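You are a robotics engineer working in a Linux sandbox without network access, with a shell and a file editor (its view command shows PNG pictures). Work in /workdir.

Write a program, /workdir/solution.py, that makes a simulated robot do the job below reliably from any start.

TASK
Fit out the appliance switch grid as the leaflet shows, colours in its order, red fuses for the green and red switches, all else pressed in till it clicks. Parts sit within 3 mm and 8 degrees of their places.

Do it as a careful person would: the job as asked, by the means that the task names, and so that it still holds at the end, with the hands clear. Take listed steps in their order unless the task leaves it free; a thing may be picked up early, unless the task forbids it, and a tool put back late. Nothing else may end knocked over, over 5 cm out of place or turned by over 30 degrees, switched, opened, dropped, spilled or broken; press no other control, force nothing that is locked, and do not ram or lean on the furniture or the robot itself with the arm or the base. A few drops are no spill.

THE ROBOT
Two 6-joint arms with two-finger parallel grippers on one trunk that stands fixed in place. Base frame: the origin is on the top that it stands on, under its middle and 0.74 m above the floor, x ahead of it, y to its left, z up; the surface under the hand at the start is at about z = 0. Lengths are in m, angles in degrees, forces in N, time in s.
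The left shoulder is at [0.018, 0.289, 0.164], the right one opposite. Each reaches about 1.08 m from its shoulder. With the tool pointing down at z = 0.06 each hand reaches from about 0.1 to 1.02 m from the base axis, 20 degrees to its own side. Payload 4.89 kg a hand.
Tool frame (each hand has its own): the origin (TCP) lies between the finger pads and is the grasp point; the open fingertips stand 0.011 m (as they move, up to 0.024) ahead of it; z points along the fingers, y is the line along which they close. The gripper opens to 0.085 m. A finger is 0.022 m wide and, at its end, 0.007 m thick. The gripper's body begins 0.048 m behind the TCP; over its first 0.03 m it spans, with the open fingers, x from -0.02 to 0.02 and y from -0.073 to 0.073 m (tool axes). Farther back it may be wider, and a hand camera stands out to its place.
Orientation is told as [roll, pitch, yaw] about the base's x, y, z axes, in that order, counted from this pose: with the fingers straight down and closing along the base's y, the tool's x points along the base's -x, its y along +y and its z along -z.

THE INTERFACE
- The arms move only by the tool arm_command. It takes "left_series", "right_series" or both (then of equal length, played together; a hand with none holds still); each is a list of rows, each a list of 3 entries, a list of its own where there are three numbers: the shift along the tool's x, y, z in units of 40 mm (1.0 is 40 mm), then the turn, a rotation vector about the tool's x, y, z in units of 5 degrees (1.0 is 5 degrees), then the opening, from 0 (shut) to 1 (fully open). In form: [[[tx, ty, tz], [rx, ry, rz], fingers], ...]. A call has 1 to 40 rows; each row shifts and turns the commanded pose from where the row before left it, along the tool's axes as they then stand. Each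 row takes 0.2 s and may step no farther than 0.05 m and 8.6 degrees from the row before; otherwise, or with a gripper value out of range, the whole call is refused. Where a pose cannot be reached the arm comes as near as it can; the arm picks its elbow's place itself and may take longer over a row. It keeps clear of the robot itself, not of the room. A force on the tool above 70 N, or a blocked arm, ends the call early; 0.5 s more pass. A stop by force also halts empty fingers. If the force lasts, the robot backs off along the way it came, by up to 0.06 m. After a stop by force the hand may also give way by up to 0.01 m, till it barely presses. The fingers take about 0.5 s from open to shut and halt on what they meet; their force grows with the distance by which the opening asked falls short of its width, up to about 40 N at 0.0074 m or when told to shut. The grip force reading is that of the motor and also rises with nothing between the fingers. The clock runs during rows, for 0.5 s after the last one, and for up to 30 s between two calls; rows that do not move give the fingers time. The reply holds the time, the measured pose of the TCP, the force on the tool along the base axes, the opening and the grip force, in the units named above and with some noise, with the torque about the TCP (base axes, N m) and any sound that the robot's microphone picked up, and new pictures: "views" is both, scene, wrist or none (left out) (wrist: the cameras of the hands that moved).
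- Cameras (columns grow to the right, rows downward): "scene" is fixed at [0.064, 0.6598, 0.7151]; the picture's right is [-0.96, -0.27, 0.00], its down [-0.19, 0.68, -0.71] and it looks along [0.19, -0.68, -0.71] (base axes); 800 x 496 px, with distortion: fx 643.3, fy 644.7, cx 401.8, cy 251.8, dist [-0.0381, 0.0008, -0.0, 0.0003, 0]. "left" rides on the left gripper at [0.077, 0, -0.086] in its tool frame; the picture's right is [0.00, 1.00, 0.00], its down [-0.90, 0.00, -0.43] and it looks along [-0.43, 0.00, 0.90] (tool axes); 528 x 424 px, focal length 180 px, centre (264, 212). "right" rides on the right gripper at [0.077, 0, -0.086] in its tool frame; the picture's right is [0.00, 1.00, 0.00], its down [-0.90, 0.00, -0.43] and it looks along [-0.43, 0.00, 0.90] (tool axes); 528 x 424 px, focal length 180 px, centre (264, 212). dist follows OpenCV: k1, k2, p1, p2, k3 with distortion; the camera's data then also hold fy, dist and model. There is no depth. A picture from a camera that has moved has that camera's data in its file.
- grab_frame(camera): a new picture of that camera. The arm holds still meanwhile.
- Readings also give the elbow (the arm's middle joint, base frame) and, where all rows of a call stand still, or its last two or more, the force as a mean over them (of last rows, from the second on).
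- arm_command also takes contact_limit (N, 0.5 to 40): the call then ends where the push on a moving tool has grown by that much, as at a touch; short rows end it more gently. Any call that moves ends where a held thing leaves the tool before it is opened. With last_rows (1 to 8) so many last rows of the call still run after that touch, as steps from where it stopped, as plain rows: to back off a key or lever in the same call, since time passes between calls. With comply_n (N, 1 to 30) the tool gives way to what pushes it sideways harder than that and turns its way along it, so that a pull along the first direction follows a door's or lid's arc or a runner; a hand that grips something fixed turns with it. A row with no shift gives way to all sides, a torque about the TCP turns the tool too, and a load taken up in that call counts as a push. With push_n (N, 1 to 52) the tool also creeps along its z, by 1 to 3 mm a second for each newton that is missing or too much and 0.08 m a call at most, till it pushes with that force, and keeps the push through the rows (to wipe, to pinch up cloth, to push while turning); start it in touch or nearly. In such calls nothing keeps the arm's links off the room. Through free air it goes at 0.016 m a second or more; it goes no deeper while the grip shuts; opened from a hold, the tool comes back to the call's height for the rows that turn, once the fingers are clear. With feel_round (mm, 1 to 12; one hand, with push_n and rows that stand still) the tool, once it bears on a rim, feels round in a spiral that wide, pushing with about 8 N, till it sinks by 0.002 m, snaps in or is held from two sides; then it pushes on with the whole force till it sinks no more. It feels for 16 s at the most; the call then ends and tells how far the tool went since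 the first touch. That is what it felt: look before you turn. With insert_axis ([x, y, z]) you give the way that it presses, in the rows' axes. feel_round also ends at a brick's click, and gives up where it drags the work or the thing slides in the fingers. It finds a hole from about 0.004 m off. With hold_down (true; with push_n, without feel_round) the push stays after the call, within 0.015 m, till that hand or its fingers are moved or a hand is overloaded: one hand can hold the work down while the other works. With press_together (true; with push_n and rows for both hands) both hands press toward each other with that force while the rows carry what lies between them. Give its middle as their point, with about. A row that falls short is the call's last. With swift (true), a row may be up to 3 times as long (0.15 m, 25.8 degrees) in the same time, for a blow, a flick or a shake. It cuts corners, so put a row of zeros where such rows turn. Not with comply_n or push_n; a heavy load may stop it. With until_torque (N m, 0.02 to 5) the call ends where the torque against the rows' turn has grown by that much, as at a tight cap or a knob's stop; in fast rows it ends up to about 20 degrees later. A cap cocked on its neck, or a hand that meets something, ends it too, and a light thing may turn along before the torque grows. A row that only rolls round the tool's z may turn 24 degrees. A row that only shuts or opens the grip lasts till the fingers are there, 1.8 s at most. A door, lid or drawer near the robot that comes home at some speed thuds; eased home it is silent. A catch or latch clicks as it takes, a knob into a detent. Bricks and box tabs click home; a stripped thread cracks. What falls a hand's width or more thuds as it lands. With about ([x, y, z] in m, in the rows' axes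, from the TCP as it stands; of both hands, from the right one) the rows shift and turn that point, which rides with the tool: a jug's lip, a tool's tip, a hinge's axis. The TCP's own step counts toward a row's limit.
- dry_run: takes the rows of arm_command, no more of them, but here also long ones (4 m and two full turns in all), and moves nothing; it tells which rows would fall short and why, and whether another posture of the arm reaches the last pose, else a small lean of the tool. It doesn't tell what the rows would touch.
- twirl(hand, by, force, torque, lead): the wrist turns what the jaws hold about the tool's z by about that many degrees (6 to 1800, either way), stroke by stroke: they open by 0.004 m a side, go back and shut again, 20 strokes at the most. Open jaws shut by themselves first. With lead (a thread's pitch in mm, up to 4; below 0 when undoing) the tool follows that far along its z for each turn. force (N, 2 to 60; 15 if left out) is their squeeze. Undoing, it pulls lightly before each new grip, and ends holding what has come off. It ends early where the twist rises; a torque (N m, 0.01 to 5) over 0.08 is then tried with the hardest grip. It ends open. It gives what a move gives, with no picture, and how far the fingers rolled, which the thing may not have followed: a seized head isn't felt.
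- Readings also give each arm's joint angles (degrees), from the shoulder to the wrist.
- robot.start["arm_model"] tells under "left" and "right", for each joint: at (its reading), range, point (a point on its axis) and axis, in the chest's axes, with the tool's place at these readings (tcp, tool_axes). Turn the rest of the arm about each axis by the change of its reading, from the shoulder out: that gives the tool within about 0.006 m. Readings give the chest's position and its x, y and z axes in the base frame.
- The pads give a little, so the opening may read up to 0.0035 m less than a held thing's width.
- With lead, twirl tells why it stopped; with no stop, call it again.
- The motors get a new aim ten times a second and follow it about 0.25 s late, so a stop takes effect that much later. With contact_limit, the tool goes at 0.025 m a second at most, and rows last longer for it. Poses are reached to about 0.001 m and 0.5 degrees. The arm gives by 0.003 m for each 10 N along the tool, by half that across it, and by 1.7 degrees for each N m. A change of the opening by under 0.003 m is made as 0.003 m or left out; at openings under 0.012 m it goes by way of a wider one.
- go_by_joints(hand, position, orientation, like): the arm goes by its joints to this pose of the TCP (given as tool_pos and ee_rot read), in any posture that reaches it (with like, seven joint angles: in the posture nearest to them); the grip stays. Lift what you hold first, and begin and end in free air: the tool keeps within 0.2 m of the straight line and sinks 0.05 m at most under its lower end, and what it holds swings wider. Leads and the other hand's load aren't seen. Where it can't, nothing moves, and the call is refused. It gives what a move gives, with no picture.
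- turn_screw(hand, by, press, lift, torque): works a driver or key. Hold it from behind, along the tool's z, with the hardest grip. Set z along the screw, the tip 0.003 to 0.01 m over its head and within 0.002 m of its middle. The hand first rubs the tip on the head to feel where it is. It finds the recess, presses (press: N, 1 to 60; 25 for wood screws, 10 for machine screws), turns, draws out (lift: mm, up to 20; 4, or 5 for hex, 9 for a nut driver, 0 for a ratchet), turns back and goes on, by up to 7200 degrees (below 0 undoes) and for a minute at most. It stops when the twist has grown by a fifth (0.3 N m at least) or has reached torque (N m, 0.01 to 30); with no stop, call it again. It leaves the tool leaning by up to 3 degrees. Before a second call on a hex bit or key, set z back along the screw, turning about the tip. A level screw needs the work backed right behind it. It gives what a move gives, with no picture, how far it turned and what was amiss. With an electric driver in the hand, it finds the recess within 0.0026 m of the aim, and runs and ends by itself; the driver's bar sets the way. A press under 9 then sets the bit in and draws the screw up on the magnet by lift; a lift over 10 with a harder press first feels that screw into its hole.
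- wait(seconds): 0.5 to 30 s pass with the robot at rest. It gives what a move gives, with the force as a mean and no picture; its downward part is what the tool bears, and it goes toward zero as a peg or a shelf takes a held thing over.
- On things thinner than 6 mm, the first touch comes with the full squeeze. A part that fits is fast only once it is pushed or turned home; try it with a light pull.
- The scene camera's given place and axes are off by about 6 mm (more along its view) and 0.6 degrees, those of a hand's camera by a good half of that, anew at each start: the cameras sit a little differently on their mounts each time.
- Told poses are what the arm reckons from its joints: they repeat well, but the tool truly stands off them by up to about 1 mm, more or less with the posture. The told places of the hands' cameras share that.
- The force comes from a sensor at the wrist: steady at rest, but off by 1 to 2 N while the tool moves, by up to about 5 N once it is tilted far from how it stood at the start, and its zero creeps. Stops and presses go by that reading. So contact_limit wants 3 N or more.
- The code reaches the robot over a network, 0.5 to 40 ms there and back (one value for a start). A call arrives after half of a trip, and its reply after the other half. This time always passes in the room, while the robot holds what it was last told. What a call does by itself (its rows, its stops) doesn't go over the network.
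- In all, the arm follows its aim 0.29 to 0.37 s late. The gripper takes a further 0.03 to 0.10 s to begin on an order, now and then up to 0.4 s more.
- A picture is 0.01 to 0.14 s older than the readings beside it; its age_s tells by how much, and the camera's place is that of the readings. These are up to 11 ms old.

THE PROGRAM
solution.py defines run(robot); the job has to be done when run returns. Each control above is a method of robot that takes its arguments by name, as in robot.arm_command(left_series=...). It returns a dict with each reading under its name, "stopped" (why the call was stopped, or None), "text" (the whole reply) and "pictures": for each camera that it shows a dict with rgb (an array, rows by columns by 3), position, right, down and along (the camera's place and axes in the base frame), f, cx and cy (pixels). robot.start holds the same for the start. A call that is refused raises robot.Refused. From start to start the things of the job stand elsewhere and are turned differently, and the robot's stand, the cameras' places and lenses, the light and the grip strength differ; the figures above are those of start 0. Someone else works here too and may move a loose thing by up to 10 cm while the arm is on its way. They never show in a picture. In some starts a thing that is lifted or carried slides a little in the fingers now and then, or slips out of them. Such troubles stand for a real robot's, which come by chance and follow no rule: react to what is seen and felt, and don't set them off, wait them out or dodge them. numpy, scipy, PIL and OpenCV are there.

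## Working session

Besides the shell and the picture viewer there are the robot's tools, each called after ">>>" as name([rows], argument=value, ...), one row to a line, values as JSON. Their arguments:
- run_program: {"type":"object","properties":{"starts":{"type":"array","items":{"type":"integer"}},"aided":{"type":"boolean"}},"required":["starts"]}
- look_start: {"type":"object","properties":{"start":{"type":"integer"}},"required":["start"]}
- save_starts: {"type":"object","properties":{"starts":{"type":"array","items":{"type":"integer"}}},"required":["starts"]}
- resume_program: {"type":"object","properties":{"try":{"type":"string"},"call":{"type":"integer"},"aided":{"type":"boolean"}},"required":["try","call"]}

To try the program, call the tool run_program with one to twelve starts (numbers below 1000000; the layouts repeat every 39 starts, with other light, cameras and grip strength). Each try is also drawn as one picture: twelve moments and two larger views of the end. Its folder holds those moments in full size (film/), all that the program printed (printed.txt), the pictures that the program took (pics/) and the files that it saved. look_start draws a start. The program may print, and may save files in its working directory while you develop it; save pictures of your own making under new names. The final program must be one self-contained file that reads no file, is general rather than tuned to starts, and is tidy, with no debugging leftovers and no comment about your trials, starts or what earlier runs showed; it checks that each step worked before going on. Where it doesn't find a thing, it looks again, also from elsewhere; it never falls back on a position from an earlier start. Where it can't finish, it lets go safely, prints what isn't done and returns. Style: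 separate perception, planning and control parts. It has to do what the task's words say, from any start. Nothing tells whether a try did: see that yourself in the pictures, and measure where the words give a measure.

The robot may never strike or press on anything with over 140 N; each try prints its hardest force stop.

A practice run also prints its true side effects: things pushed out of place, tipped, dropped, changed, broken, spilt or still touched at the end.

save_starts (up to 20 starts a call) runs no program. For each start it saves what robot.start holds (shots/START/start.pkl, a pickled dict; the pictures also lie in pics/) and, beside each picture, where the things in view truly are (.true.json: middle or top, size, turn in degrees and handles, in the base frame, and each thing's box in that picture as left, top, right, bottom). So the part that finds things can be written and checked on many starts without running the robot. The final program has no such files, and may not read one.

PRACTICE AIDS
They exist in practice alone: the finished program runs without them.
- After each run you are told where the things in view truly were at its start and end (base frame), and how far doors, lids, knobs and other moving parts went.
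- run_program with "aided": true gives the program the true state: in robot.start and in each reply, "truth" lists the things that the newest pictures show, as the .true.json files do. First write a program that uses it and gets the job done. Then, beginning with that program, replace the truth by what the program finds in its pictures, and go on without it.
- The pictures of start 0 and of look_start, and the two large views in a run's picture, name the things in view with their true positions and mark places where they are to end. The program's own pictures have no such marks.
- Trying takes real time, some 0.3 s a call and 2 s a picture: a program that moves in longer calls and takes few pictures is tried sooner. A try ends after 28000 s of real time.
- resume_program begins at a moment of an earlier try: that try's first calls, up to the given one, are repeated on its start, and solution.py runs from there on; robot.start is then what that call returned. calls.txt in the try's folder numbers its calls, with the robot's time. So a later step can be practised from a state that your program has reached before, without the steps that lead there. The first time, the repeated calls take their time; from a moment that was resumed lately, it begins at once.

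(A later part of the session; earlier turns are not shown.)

```bash
cd /workdir && cat src/e_fit.py src/e_g_scene.py
```

```text
# ----------------------------------------------------------------------------
# Perception: fitting shapes to the edges in several views
# ----------------------------------------------------------------------------

CHANCE = 0.2
PROFILE = np.arange(-7.0, 8.0)
FREE = np.array([10 * MM] * 3 + [20.0] * 3)
LEVEL = np.array([10 * MM, 10 * MM, 0.3 * MM, 0.2, 0.2, 20.0])


class Outline:
    """The edge points of a shape that one view would show, for each of a stack of poses."""

    def __init__(self, shape, view, poses, cover=None):
        """cover: a shape, in the base frame, that may stand in the way."""
        self.view = view
        eyes = apply(inverse(poses), view.eye[None])[:, 0]
        facing = (eyes @ shape.planes[:, :3].T + shape.planes[:, 3] > 0)[:, shape.faces]
        which, index = np.nonzero(np.where(shape.smooth, facing[..., 0] != facing[..., 1], facing.any(axis=-1)))
        points, steps, origins = shape.points[index], shape.steps[index], eyes[which]
        rays = points - origins
        ranges = np.linalg.norm(rays, axis=1)
        aside = np.cross(rays, steps)
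        lengths = np.linalg.norm(aside, axis=1) / ranges ** 2 * view.focal
        aside = unit(aside) * (0.6 * ranges / view.focal)[:, None]
        sides = np.column_stack([shape.cast(origins, rays + sign * aside)[1] for sign in (-1, 1)])
        keep = shape.surfaces[sides[:, 0]] != shape.surfaces[sides[:, 1]]
        keep[keep] = (1 - shape.cast(origins[keep], rays[keep])[0]) * ranges[keep] < 0.4 * MM
        self.which, self.points, self.steps, self.aside = which[keep], points[keep], steps[keep], aside[keep]
        self.materials = shape.materials[sides[keep]]
        self.weights = lengths[keep] * np.where(self.materials[:, 0] == self.materials[:, 1], 0.5, 1.0)
        self.sums = csr_matrix((np.ones(keep.sum(), np.float32), (self.which, np.arange(keep.sum()))),
                               shape=(len(poses), keep.sum()))
        if cover is not None:
            rays = self.placed(poses)[0] - view.eye
            self.weights *= (1 - cover.cast(view.eye[None], rays)[0]) * ranges[keep] < 1.5 * MM

    def placed(self, poses):
        """Points, steps along the edges and steps across them, in the base frame."""
        own = poses[self.which]
        turned = np.stack([self.points, self.steps, self.aside], axis=1) @ own[:, :3, :3].transpose(0, 2, 1)
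        return turned[:, 0] + own[:, :3, 3], turned[:, 1], turned[:, 2]

    def totals(self, values):
        """Sums of per-point values for each pose."""
        return (self.sums @ values.reshape(len(values), math.prod(values.shape[1:]))).reshape(-1, *values.shape[1:])


def edge_response(view, points, steps, blur):
    """How strongly the view shows edges at these points, running along these steps (camera's frame)."""
    pixels = view.pixels(points)
    dx, dy = (steps[..., axis] * points[..., 2] - steps[..., 2] * points[..., axis] for axis in (0, 1))
    edges = sample(view.layer(edge_layer, blur), pixels)
    return (edges[..., 0] * (dx * dx - dy * dy) + edges[..., 1] * 2 * dx * dy) / (dx * dx + dy * dy + 1e-20)


def sweep(shape, views, rotations, places, blur):
    """The length of edge, in pixels and beyond chance, that is found for each rotation at each of its places."""
    places = np.broadcast_to(places, (len(rotations), *places.shape[-2:]))
    poses, scores = pose(places.mean(axis=1), rotations), np.zeros(places.shape[:2])
    for view in views:
        outline = Outline(shape, view, poses)
        points, steps, _ = outline.placed(poses)
        points, steps = np.float32(view.local(points)), np.float32(steps @ view.pose[:3, :3])
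        offsets = np.float32((places - poses[:, None, :3, 3]) @ view.pose[:3, :3])
        batch = 1 + 60000 // (len(points) + 1)
        for some in (slice(first, first + batch) for first in range(0, places.shape[1], batch)):
            response = edge_response(view, points[:, None] + offsets[outline.which, some], steps[:, None], blur)
            scores[:, some] += outline.totals((np.clip(response, 0, 1) - CHANCE) * outline.weights[:, None])
    return scores


def edge_offsets(outline, poses, reach):
    """How each edge point would have to move to lie on the picture's nearest good edge.

    Returns the points, the way across the edge in pixels per metre, the offsets in pixels and their weights."""
    view = outline.view
    points, _, aside = outline.placed(poses)
    pixels = view.project(points)
    way = view.project(points + aside) - pixels
    spots = pixels[:, None] + PROFILE[:, None] * unit(way)[:, None]
    colours = sample(view.layer(colour_layer), spots)
    slopes = np.linalg.norm(colours[:, 2:] - colours[:, :-2], axis=-1)
    before, here, after = slopes[:, :-2], slopes[:, 1:-1], slopes[:, 2:]
    contrast = (here / (colours[:, 2:-2].sum(axis=-1) + 75)) ** 2
    offsets = PROFILE[2:-2] + 0.5 * (before - after) / np.minimum(before - 2 * here + after, -1e-6)
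    clear = sample(view.clear, spots[:, 2:-2]) > 0.99
    merit = (here >= before) * (here > after) * clear * contrast / (contrast + 0.04 ** 2)
    merit = merit * np.exp(-0.5 * (offsets / reach) ** 2)
    rows, best = np.arange(len(points)), merit.argmax(axis=1)
    scale = np.linalg.norm(way, axis=1) / dot(aside, aside)
    return points, aside * scale[:, None], offsets[rows, best].clip(-6, 6), merit[rows, best] * outline.weights


def nudged(poses, steps):
    """Poses shifted and turned about their origins by rows of six numbers (metres and radians)."""
    result = shifted(poses, steps[..., :3])
    result[..., :3, :3] = Rotation.from_rotvec(steps[..., 3:]).as_matrix() @ poses[..., :3, :3]
    return result


def pose_errors(poses, expected):
    spins = Rotation.from_matrix(poses[..., :3, :3] @ np.swapaxes(expected[..., :3, :3], -1, -2)).as_rotvec()
    return np.concatenate([poses[..., :3, 3] - expected[..., :3, 3], spins], axis=-1)


def firmness(freedom, axes=np.eye(3)):
    """Turns how far a pose may be off, along and about these axes, into weights that hold it."""
    frame = np.kron(np.eye(2), axes)
    return frame @ np.diag(np.append(freedom[:3], np.radians(freedom[3:])) ** -2.0) @ frame.T


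def refine(shape, views, poses, hold, reaches=(3, 2, 1.4, 1, 0.8), cover=None, expected=None):
    """Draws a stack of poses onto the edges in the views, against weights that hold them where expected."""
    expected = poses if expected is None else expected
    for stage, reach in enumerate(reaches):
        if stage % 2 == 0:
            outlines = [Outline(shape, view, poses, cover) for view in views]
        for _ in range(2):
            normal, right = hold + np.zeros((len(poses), 6, 6)), -pose_errors(poses, expected) @ hold
            for outline in outlines:
                points, way, offsets, weights = edge_offsets(outline, poses, reach)
                rows = np.hstack([way, np.cross(points - poses[outline.which, :3, 3], way)])
                weighted = rows * (weights / 10)[:, None]
                normal += outline.totals(weighted[:, :, None] * rows[:, None])
                right += outline.totals(weighted * offsets[:, None])
            poses = nudged(poses, np.linalg.solve(normal, right[..., None])[..., 0])
    return poses


def support(shape, views, poses, cover=None, blur=0, toned=True):
    """For each pose: the length of edge that the views bear out, and the length that they should."""
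    found, due = np.zeros((2, len(poses)))
    for view in views:
        outline = Outline(shape, view, poses, cover)
        points, steps, aside = outline.placed(poses)
        weights = outline.weights * view.sees(points)
        response = edge_response(view, view.local(points), steps @ view.pose[:3, :3], blur)
        beside = points[:, None] + np.array([[-2.2], [2.2]]) * aside[:, None]
        colours = view.colours(beside)
        contrast = np.linalg.norm(colours[:, 0] - colours[:, 1], axis=1) / (colours.mean(axis=(1, 2)) + 20)
        needed = np.where(outline.materials[:, 0] == outline.materials[:, 1], 0.04, 0.2)
        tone = np.sqrt(likeness(colours, outline.materials).prod(axis=1)) * np.minimum(contrast / needed, 1)
        if cover is not None:
            behind = cover.surfaces[cover.cast(view.eye[None], beside.reshape(-1, 3) - view.eye)[1]]
            weights *= np.where(behind[::2] == behind[1::2], 1, 0.2)
        found += outline.totals(weights * tone ** toned * np.clip(1.4 * response, 0, 1))
        due += outline.totals(weights)
    return found, due


def calibrate(shape, views, start):
    """Fits a level shape together with how the cameras truly sit on the hands. Returns its pose."""
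    lenses = {view.side: view.lens for view in views}
    slots = {side: 6 + 6 * index + np.arange(6) for index, side in enumerate(lenses)}
    holds = [firmness(LEVEL)] + [firmness(np.array([3 * MM] * 3 + [0.5] * 3))] * len(lenses)
    wobble = firmness(np.array([0.4 * MM] * 3 + [0.1] * 3))
    T = start
    outlines = [Outline(shape, view, T[None]) for view in views]
    shifts = grid(*[np.arange(-15, 16, 1.5) * MM] * 2, [0.0]).reshape(-1, 3)
    for reach in (None, 2.5, 2, 2, 1.5, 1.5, 1, 1, 1, 0.8, 0.8):
        errors = [pose_errors(T, start)] + [pose_errors(lens.mount, np.eye(4)) for lens in lenses.values()]
        normal = block_diag(*holds)
        right = -normal @ np.concatenate(errors)
        for view, outline in zip(views, outlines):
            points, way, offsets, weights = edge_offsets(outline, T[None], reach or 5)
            if reach is None:
                offsets = way @ shifts[sweep(shape, [view], [T[:3, :3]], T[:3, 3] + shifts, 1.0).argmax()]
            rows = np.zeros((len(points), len(right)))
            rows[:, :6] = np.hstack([way, np.cross(points - T[:3, 3], way)])
            own = -np.hstack([way @ view.told[:3, :3], np.cross(points - view.eye, way) @ view.told[:3, :3]])
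            rows[:, slots[view.side]] = own
            # Each picture's own small error of place limits how much it can tell.
            weighted = rows * (weights / 10)[:, None]
            shared = np.linalg.solve(wobble + own.T @ weighted[:, slots[view.side]], own.T @ weighted)
            weighted -= weighted[:, slots[view.side]] @ shared
            normal += weighted.T @ rows
            right += weighted.T @ offsets
        step = np.linalg.solve(normal, right)
        T = nudged(T, step[:6])
        for side, lens in lenses.items():
            lens.mount = nudged(lens.mount, step[slots[side]])
    return T
# ----------------------------------------------------------------------------
# Perception: the board, the leaflet and whatever else lies on the table
# ----------------------------------------------------------------------------

VOXEL = 0.01
VOLUME = ((0.0, 0.8), (-0.9, 0.9), (0.0, 0.28))
HIGHEST_HEAP = 0.175
DRAWN_SWITCHES = (-116, -129, -141, -154)


def find_level(solids, views, xs, ys, yaws, spacing):
    """The best pose for a large thing that stands on the table, and the share of its edges that was found."""
    shape = Shape(solids, spacing)
    rotations, places = np.array([turn(Z, yaw) for yaw in yaws]), grid(xs, ys, [0.0]).reshape(-1, 3)
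    scores = sweep(shape, views, rotations, places, 2.0).reshape(len(yaws), len(xs), len(ys))
    peaks = np.flatnonzero(scores == ndimage.maximum_filter(scores, 3))
    turns, spots = np.divmod(peaks[np.argsort(-scores.flat[peaks])[:6]], len(places))
    poses = refine(shape, views, pose(places[spots], rotations[turns]), firmness(LEVEL), reaches=(3, 2))
    found, due = support(shape, views, poses, blur=1.0, toned=False)
    return levelled(poses[found.argmax()]), (found / (due + 1))[found.argmax()]


def find_board(views):
    solids = box_solids() + board_solids()[:2]
    return find_level(solids, views, np.arange(0.15, 0.45, 0.006), np.arange(-0.25, 0.25, 0.006),
                      range(-12, 13, 3), 25 * MM)


def find_leaflet(views, board):
    return find_level(leaflet_solids(), views, board[0, 3] + np.arange(0.17, 0.45, 0.006),
                      np.arange(-0.4, 0.4, 0.008), range(-20, 21, 2), 25 * MM)


def balance_white(views, leaflet):
    """Sets each camera's gains so that the leaflet's paper comes out neutral."""
    paper = apply(leaflet @ CARD, grid(np.arange(20, 280, 8), np.arange(-190, 190, 8), [0]).reshape(-1, 3) * MM)
    for lens in {view.side: view.lens for view in views}.values():
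        colours = np.vstack([sample(view.rgb, view.project(paper[view.sees(paper)]))
                             for view in views if view.lens is lens]).astype(float)
        colours = colours[(colours.min(axis=1) > 60) & (colours.max(axis=1) < 250)]
        if len(colours):
            lens.gains = np.median(colours.mean(axis=1, keepdims=True) / colours, axis=0)
    for view in views:
        view.layers.clear()


def cloth_layer(view):
    """1 on large patches of a colour that neither the table nor the board has."""
    red, green, blue = np.log(blurred(view.layer(colour_layer), 1.0) + 10).transpose(2, 0, 1)
    strange = np.uint8((blue - red > 0.22) | (green - red > 0.15) | (red - green > 0.5))
    return np.float32(cv2.morphologyEx(strange, cv2.MORPH_CLOSE, np.ones((9, 9))))


def find_cloth(views):
    """For a grid of voxels, the distance to the garments and the like that lie about."""
    axes = [np.arange(low, high, VOXEL) for low, high in VOLUME]
    voxels = grid(*axes)

    def votes(points):
        seen = np.array([view.sees(points) for view in views])
        cloth = np.array([sample(view.layer(cloth_layer), view.project(points)) > 0.1 for view in views])
        return (seen & cloth).sum(axis=0), (seen & ~cloth).sum(axis=0)

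    ayes, noes = votes(voxels[:, :, 2])
    covered = ndimage.binary_opening(ayes > 2 * noes, np.ones((5, 5)))
    covered = ndimage.binary_propagation(covered, mask=ndimage.binary_dilation(covered, iterations=2) & (ayes > noes))
    ayes, noes = votes(voxels[covered])
    filled = np.zeros(voxels.shape[:3], bool)
    filled[covered] = np.logical_and.accumulate((axes[2] < 0.045) | ((ayes > 0) & (noes == 0)), axis=1)
    filled[..., axes[2] > HIGHEST_HEAP] = False
    filled[0, 0, 0] = True
    return (ndimage.distance_transform_edt(~filled) - 0.5) * VOXEL


def read_order(views, leaflet):
    """The switches' colours from left to right in the leaflet's view from above; None if they are not clear."""
    matches = []
    for across in DRAWN_SWITCHES:
        points = apply(leaflet @ CARD, (grid([-2, 0, 2], [-2, 0, 2], [0]).reshape(-1, 3) + (25, across, 0)) * MM)
        showing = [view for view in views if view.sees(points).all() and view.eye[0] < points[0, 0]]
        if not showing:
            return None
        nearest = sorted(showing, key=lambda view: np.linalg.norm(view.eye - points[0]))[:4]
        matches.append(dict(zip(SWITCH_COLOURS, likeness(fullest_colour(nearest, points), list(SWITCH_COLOURS)))))
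    order = [max(match, key=match.get) for match in matches]
    return order if len(set(order)) == len(order) and all(max(match.values()) > 0.25 for match in matches) else None
```

```bash
cd /workdir && cat src/e_h_parts.py src/e_i_world.py
```

```text
# ----------------------------------------------------------------------------
# Perception: the loose parts
# ----------------------------------------------------------------------------

LOOSE = np.array([4 * MM] * 3 + [15.0] * 3)
SNUG = np.array([0.3 * MM] * 3 + [0.7] * 3)
SLIDING = np.array([1.5 * MM, 0, 3 * MM, 0, 6.0, 0])
CONVINCING, DOUBTFUL = 0.36, 0.26


class Surroundings:
    """What is known to be there: it bears the parts, and may hide them."""
    STEP, CORNER = 2 * MM, np.array([-0.2, -1.0])

    def __init__(self, solids):
        self.solids = solids
        heights = np.zeros((1000, 600), np.float32)
        for solid in sorted(solids, key=lambda solid: solid.rims[..., 2].max()):
            outline = np.int32(16 * (solid.rims.reshape(-1, 3)[:, :2] - self.CORNER) / self.STEP)
            top = BOARD_TOP * MM if solid.material == HOLE else solid.rims[..., 2].max()
            cv2.fillConvexPoly(heights, cv2.convexHull(outline), float(top), shift=4)
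        self.heights = cv2.erode(heights, np.ones((3, 3)))

    def floor(self, points):
        return sample(self.heights, (points[..., :2] - self.CORNER) / self.STEP)

    def dropped(self, kind, rotations, places):
        """The heights at which the part comes to rest, for each rotation at each of its places."""
        skins = np.float32(kind.skin @ np.swapaxes(rotations, 1, 2))
        return np.array([(self.floor(own[:, None] + skin) - skin[:, 2]).max(axis=1)
                         for own, skin in zip(np.float32(places), skins)])

    def cover(self, spot):
        near = [solid for solid in self.solids if np.all(solid.rims.min(axis=(0, 1)) < spot + 0.13)
                and np.all(solid.rims.max(axis=(0, 1)) > spot - 0.13)]
        return Shape(near or self.solids[:1], 1.0)


def best_views(views, spot, size, cover, count):
    """The views that show a spot largest and whole, from unlike directions."""
    around = spot + size * grid([-1, 0, 1], [-1, 0, 1], [0]).reshape(-1, 3)
    rays = np.array([spot - view.eye for view in views])
    shown = [(view.sees(around) & (cover.cast(view.eye[None], around - view.eye)[0] > 0.9)).mean() for view in views]
    merits, chosen = np.square(shown) * np.clip(-unit(rays)[:, 2], 0, 0.7) / dot(rays, rays), []
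    while len(chosen) < count and merits.max() > 0.5:
        best = merits.argmax()
        chosen.append(views[best])
        merits = merits * np.clip(np.linalg.norm(unit(rays) - unit(rays[best]), axis=1) / 0.6, 0.4, 1)
        merits[best] = 0
    return chosen


def fullest_colour(views, points):
    """The colour that the views show at these points, with most weight on where it is fullest."""
    logs = np.log(np.vstack([view.colours(points) + 8 for view in views]))
    return np.exp(np.average(logs, axis=0, weights=logs.var(axis=1) + 1e-9)) - 8


def hollowness(kind, views, poses):
    """For each pose: above zero if the part's hole looks darker than its rim, below zero if it does not."""
    evidence, seen = np.zeros((2, len(poses)))
    for hole in (solid.rims[0] for solid in kind.solids if solid.material == HOLE):
        middle = hole.mean(axis=0)
        rings = [apply(poses, middle + scale * (hole - middle)) for scale in (0.3, 1.45)]
        for view in views:
            facing = dot(unit(view.eye - rings[0][:, 0]), poses[:, :3, 2]) * np.sign(middle[2])
            weights = np.maximum(facing, 0) ** 2 * view.sees(rings[1]).all(axis=1)
            inner, rim = (np.percentile(view.colours(ring).mean(axis=2), 40, axis=1) + 8 for ring in rings)
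            evidence += weights * np.clip(np.log(rim / inner) - 0.25, -0.25, 0.5)
            seen += weights
    return evidence / np.maximum(seen, 0.6)


def polish(kind, views, poses, cover, hold=firmness(LOOSE), expected=None, favour=0.0):
    """Fits the part from each of these poses, with some favour for the first.

    Returns the best fit and the share of it that the views bear out."""
    poses = refine(kind.shape, views, poses, hold, cover=cover, expected=expected)
    found, due = support(kind.shape, views, poses, cover)
    shares = found / (0.8 * due + 0.2 * due.max() + 10) / kind.clarity
    best = (shares + 0.3 * hollowness(kind, views, poses) + favour * (np.arange(len(poses)) == 0)).argmax()
    return poses[best], shares[best]


def has_colour(kind, views, T):
    """Whether the part at this pose is not of another colour than its kind."""
    if kind.material not in kind.family:
        return True
    colour = fullest_colour(views, apply(T, kind.mark + np.outer([-2.5, 0, 2.5], MM * Z)))
    return kind.family[likeness(colour, list(kind.family)).argmax()] == kind.material


def locate(kind, views, spot, reach, around):
    """The best pose, however the part may lie, with its mark within reach of a spot; and its share."""
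    cover = around.cover(spot)
    views = best_views(views, spot, 0.7 * kind.radius, cover, 6)
    if not views:
        return pose(spot), 0.0
    step = np.clip(kind.radius / 8, 2 * MM, 4 * MM)
    offsets = grid(*[np.arange(-round(reach / step), round(reach / step) + 1) * step] * 2, [0.0]).reshape(-1, 3)
    places = spot + offsets[np.linalg.norm(offsets, axis=1) < reach + step / 2] - (kind.rotations @ kind.mark)[:, None]
    places[..., 2] = around.dropped(kind, kind.rotations, places)
    scores = sweep(kind.rough, views[:3], kind.rotations, places, step / (3 * MM))
    turns = np.argsort(-scores.max(axis=1))[:12]
    starts = pose(places[turns, scores[turns].argmax(axis=1)], kind.rotations[turns])
    T, share = polish(kind, views, polish(kind, views, starts, cover)[0] @ FLIPS, cover)
    return settled(kind, T, around), share * has_colour(kind, views, T)


def confirm(kind, views, poses, around, freedom, by_colour=False):
    """The part's pose near the best of these expected ones, and its share."""
    spot = poses[0, :3, 3]
    cover = around.cover(spot)
    views = best_views(views, spot, 0.7 * kind.radius, cover, 6)
    if not views:
        return poses[0], 0.0
    T, share = polish(kind, views, poses, cover, firmness(freedom))
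    return settled(kind, T, around), share * (not by_colour or has_colour(kind, views, T))


def settled(kind, T, around):
    """The pose of a round part, whose tilt is hard to see, as it would rest if it is nearly upright or flat."""
    axis = T[:3, 2]
    level = Z * np.sign(axis[2]) if abs(axis[2]) > 0.7 else unit(axis * (1, 1, 0))
    if not kind.solids[0].round or axis @ level < math.cos(math.radians(10)):
        return T
    T = pose(T[:3, 3], Rotation.from_rotvec(np.cross(axis, level)).as_matrix() @ T[:3, :3])
    rise = around.dropped(kind, T[None, :3, :3], T[None, None, :3, 3])[0, 0] - T[2, 3]
    return shifted(T, rise * Z) if abs(rise) < 3 * MM else T


def fit_held(kind, views, expected, tool, fingers, doubt):
    """The pose of a part between the fingers of this tool, and its share.

    It is taken to be within doubt of the expected pose, unless the views show clearly that it has slid."""
    views, cover, axes = [view.bared() for view in views], Shape(fingers, 1.0), tool[:3, :3]
    firm, slack, slides = firmness(doubt, axes), firmness(doubt + SLIDING, axes), np.arange(-10, 11, 1.5) * MM
    offsets = grid(slides, [0.0], slides).reshape(-1, 3)
    rotations = np.array([turn(axes[:, 1], angle) @ expected[:3, :3] for angle in range(-32, 33, 8)])
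    places = expected[:3, 3] + offsets @ axes.T
    scores = sweep(kind.shape, views, rotations, places, 1.0)
    scores -= np.abs(scores).max() * 10 * np.linalg.norm(offsets, axis=1)
    turns = np.argsort(-scores.max(axis=1))[:4]
    starts = np.vstack([expected[None], pose(places[scores[turns].argmax(axis=1)], rotations[turns])])
    slid, slid_share = polish(kind, views, starts, cover, slack, expected, favour=0.03)
    stayed, stayed_share = polish(kind, views, expected[None], cover, firm)
    T = slid if slid_share > (1.08 + 0.012 * difference(slid, expected)[1]) * stayed_share + 0.02 else stayed
    T, share = polish(kind, views, T @ FLIPS, cover, firm / 0.3 ** 2, favour=0.07)
    return most_like(T @ kind.handling.symmetries, expected), share


def corner_layer(view, blur):
    """High where clear edges of unlike directions lie close together."""
    edges = view.layer(edge_layer, 0)
    edges = edges * np.linalg.norm(edges, axis=2, keepdims=True) ** 2
    return blurred(np.linalg.norm(edges, axis=2), blur) - np.linalg.norm(blurred(edges, blur), axis=2)


def promise_map(kind, views, places, around):
    """For a grid of places, how much the views show the kind's telling material there, with corners about it."""
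    best, ground, core = 0, around.floor(places), kind.half.min()
    for height in np.linspace(core, kind.half[2] + kind.mark[2], 3):
        points, sums = places + (ground + height)[..., None] * Z, np.zeros((3, *ground.shape))
        for view in views:
            rays = points - view.eye
            weights = view.sees(points) * (unit(rays)[..., 2] < -0.6) * (0.04 / dot(rays, rays)) ** 2
            seen = points[weights > 0]
            corners = sample(view.layer(corner_layer, 5 + 4 * (core > 10 * MM)), view.project(seen))
            cues = [likeness(view.colours(seen), kind.material), np.sqrt(np.abs(corners)), np.ones(len(seen))]
            sums[:, weights > 0] += weights[weights > 0] * cues
        tone, corners = (blurred(total / (sums[2] + 0.02), core / (7 * MM)) for total in sums[:2])
        best = np.maximum(best, tone ** 2 * corners)
    return best * np.where(best == ndimage.maximum_filter(best, 5), 1, 0.4)


def footprint(skin, T, points, margin):
    """Whether points lie within the outline of a thing with this skin, as seen from above."""
    outline = cv2.convexHull(np.float32(apply(T, skin)[:, :2]))[:, 0]
    outward = unit(np.roll(outline, -1, axis=0) - outline) @ [[0, -1], [1, 0]]
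    return (points[..., :2] @ outward.T - dot(outline, outward)).max(axis=-1) < margin


def search(kind, count, views, places, allowed, around, tries):
    """Looks for so many parts of a kind at the allowed places of a grid. Returns their poses and shares."""
    promise, finds = promise_map(kind, views, places, around) * allowed, []
    for _ in range(tries):
        if promise.max() < 0.002 or sum(share > CONVINCING for _, share in finds) == count:
            break
        spot = places[np.unravel_index(promise.argmax(), promise.shape)]
        promise[np.linalg.norm(places - spot, axis=-1) < 0.9 * kind.reach] = 0
        T, share = locate(kind, views, spot + (around.floor(spot) + kind.half[2]) * Z, kind.reach, around)
        if share > 0.7 * DOUBTFUL and np.linalg.norm((apply(T, kind.mark) - spot)[:2]) > 0.7 * kind.reach:
            T, share = max((T, share), locate(kind, views, apply(T, kind.mark), kind.reach, around),
                           key=lambda find: find[1])
        rivals = [footprint(kind.skin, other, T[:3, 3], kind.half.min() / 2) for other, _ in finds]
        free = allowed.flat[np.linalg.norm((places - T[:3, 3])[..., :2], axis=-1).argmin()]
        if free and share > max([DOUBTFUL] + [find[1] for find, rival in zip(finds, rivals) if rival]):
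            finds = [find for find, rival in zip(finds, rivals) if not rival] + [(T, share)]
            promise[footprint(kind.skin, T, places, 2 * MM) & (share > CONVINCING)] = 0
    return sorted(finds, key=lambda find: -find[1])[:count]
# ----------------------------------------------------------------------------
# Perception: all that is known of the table
# ----------------------------------------------------------------------------

BOARD_SOLIDS = box_solids() + board_solids()
BOARD_BLOCKS = [bounds([solid]) for solid in BOARD_SOLIDS if solid.material in (METAL, WOOD)]
FIRM_SOLIDS = box_solids() + board_solids()[:2]
BOARD_CORNERS = board_solids()[0].rims[0]
LEAFLET_BLOCK = (CARD @ pose((0.15, 0, -0.05)), np.array([0.155, 0.215, 0.055]))
BOARD_PLAY = np.array([2 * MM, 2 * MM, 0.6 * MM, 0.15, 0.15, 1.0])
LOW_AIR = (pose((0.4, 0, 0.025)), np.array([0.3, 0.6, 0.025]))


@dataclass(eq=False)
class Part:
    """A part that is not yet fitted; if it is lost, pose tells where it was last."""
    kind: Kind
    pose: np.ndarray = None
    failed_grips: list = field(default_factory=list)
    misses: int = 0
    failed_presses: int = 0
    losses: int = 0
    sought: bool = False


class World:
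    def __init__(self, board, leaflet, cloth):
        self.board, self.leaflet, self.cloth = board, leaflet, cloth
        self.board_sure = True
        self.slots, self.loose, self.lost = [], [], []

    def expect(self, slots):
        self.slots, self.lost = slots, [Part(slot.kind) for slot in slots]

    def lose(self, part):
        self.take(part)
        self.lost.append(part)
        part.losses, part.sought = part.losses + 1, False

    def take(self, part):
        self.loose = [other for other in self.loose if other is not part]

    def things(self, without=None):
        """The kind and the pose of each part that is fitted or lies about."""
        return ([(slot.kind, self.board @ slot.seat) for slot in self.slots if slot.done]
                + [(part.kind, part.pose) for part in self.loose if part is not without])

    def stands_in(self, slot, part):
        """Whether the part is in the slot, so that at most a press is wanting."""
        handling = slot.kind.handling
        if part.kind is not slot.kind or part.failed_presses > 1:
            return False
        seat = most_like(self.board @ slot.seat @ handling.symmetries, part.pose)
        rise = np.clip((part.pose - seat)[2, 3], 0, (handling.engage - 3 * MM) * (handling.press is not None))
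        return near(part.pose, shifted(seat, rise * Z), 2.8 * MM, 12)

    def around(self, without=None):
        return Surroundings(moved(BOARD_SOLIDS, self.board)
                            + [solid for kind, T in self.things(without) for solid in moved(kind.solids, T)])

    def obstacles(self, without=None):
        groups = [(BOARD_BLOCKS, self.board), ([LEAFLET_BLOCK], self.leaflet)]
        groups += [(kind.blocks, T) for kind, T in self.things(without)]
        return Obstacles([(T @ place, half) for blocks, T in groups for place, half in blocks], self.cloth)

    def airspace(self):
        """Obstacles for moving about: these also keep the hands above any part that is not known."""
        obstacles = self.obstacles()
        high = obstacles.poses[:, 2, 3] + obstacles.spans[:, 2] > 2 * LOW_AIR[1][2]
        return Obstacles([LOW_AIR, *zip(obstacles.poses[high], obstacles.halves[high])], self.cloth)

    def region(self, margin=0.0):
        """Two corners of the part of the table where the parts may lie."""
        x, y = self.board[:2, 3]
        return np.array([max(x - 0.19 - margin, 0.03), y - 0.39 - margin]), \
            np.array([self.leaflet[0, 3] + 0.01 + margin / 2, y + 0.39 + margin])

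    def follow_board(self, views, hiding):
        """The board's pose as these views show it past the hiding solids, or None; it creeps when it is pressed."""
        fitted = [solid for slot in self.slots if slot.done for solid in moved(slot.kind.solids, slot.seat)]
        shape, cover = Shape(FIRM_SOLIDS + fitted, 4 * MM), Shape(hiding, 1.0) if hiding else None
        rotations = np.array([turn(Z, yaw_of(self.board) + yaw) for yaw in np.arange(-4.5, 5, 1.5)])
        places = self.board[:3, 3] + grid(*[np.arange(-21, 22, 3) * MM] * 2, [0.0]).reshape(-1, 3)
        turned, shifted_to = np.divmod(sweep(shape, views[:3], rotations, places, 1.5).argmax(), len(places))
        starts = np.array([self.board, pose(places[shifted_to], rotations[turned])])
        poses = refine(shape, views, starts, firmness(BOARD_PLAY), cover=cover)
        found, due = support(shape, views, poses, cover, toned=False)
        shares = found / (due + 50)
        best = np.argmax(shares + (0.05, 0))
        self.board_sure = shares[best] > CONVINCING
        if not self.board_sure:
            return None
        self.move_board(levelled(poses[best]))
        return poses[best]

    def move_board(self, T):
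        """Notes the board's new pose, and that what lies on it has gone along."""
        for part in self.loose:
            if footprint(BOARD_CORNERS, self.board, part.pose[:3, 3], 0):
                part.pose = T @ inverse(self.board) @ part.pose
        self.board = T

    def open_places(self, kind, places, on_box):
        """At which places of a grid a part of this kind can lie, as far as is known."""
        voxels = np.moveaxis((places + 0.02 * Z - np.array(VOLUME)[:, 0]) / VOXEL, -1, 0)
        free = ndimage.map_coordinates(self.cloth, voxels, order=1, mode="nearest") > 8 * MM
        card = apply(inverse(self.leaflet), places)
        free &= (card[..., 0] < 0) | (np.abs(card[..., 1]) > CARD_SIZE[1] * MM / 2)
        for side in SIDES:
            free &= np.linalg.norm((places - SHOULDER * MIRROR[side])[..., :2], axis=-1) > 0.1
        if not on_box:
            free &= np.abs(apply(inverse(self.board), places)).max(axis=-1) > 0.078
        for part in self.loose:
            free &= ~footprint(part.kind.skin, part.pose, places, 2 * MM + 0.5 * kind.half.min() * (not kind.mark.any()))
        return free

    def update(self, views, low, high, on_box):
        """Checks the loose parts between two corners against fresh views, and seeks the lost ones there."""
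        for part in [part for part in self.loose if np.all((part.pose[:2, 3] > low) & (part.pose[:2, 3] < high))]:
            T, share = confirm(part.kind, views, part.pose[None], self.around(part), LOOSE)
            part.pose = T if share > CONVINCING else part.pose
            if share <= CONVINCING:
                self.lose(part)
        places = grid(*(np.arange(a, b, 3 * MM) for a, b in zip(low, high)), [0.0])[:, :, 0]
        for part in list(self.lost):
            self._seek_at_homes(part.kind, views)
        for kind in sorted(dict.fromkeys(part.kind for part in self.lost), key=search_rank):
            count = sum(part.kind is kind for part in self.lost)
            free = self.open_places(kind, places, on_box)
            for T, _ in search(kind, count, views, places, free, self.around(), 10 + 3 * count):
                self._take_in(kind, T)

    def _seek_at_homes(self, kind, views):
        for home in (self.board @ pose(np.array(home) * MM) for home in kind.homes):
            if all(np.linalg.norm((part.pose - home)[:3, 3]) > 0.01 for part in self.loose):
                T, share = confirm(kind, views, home @ HALF_TURNS, self.around(), SNUG, by_colour=True)
                if share > (DOUBTFUL if kind.family else CONVINCING):
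                    return self._take_in(kind, T)

    def _take_in(self, kind, T):
        part = next(part for part in self.lost if part.kind is kind)
        part.pose = T
        self.lost.remove(part)
        self.loose.append(part)


def search_rank(kind):
    """Large parts are sought first, so that none of their features is taken for a small one; the strip, last."""
    return kind.handling is STRIP_HANDLING, -kind.radius
```

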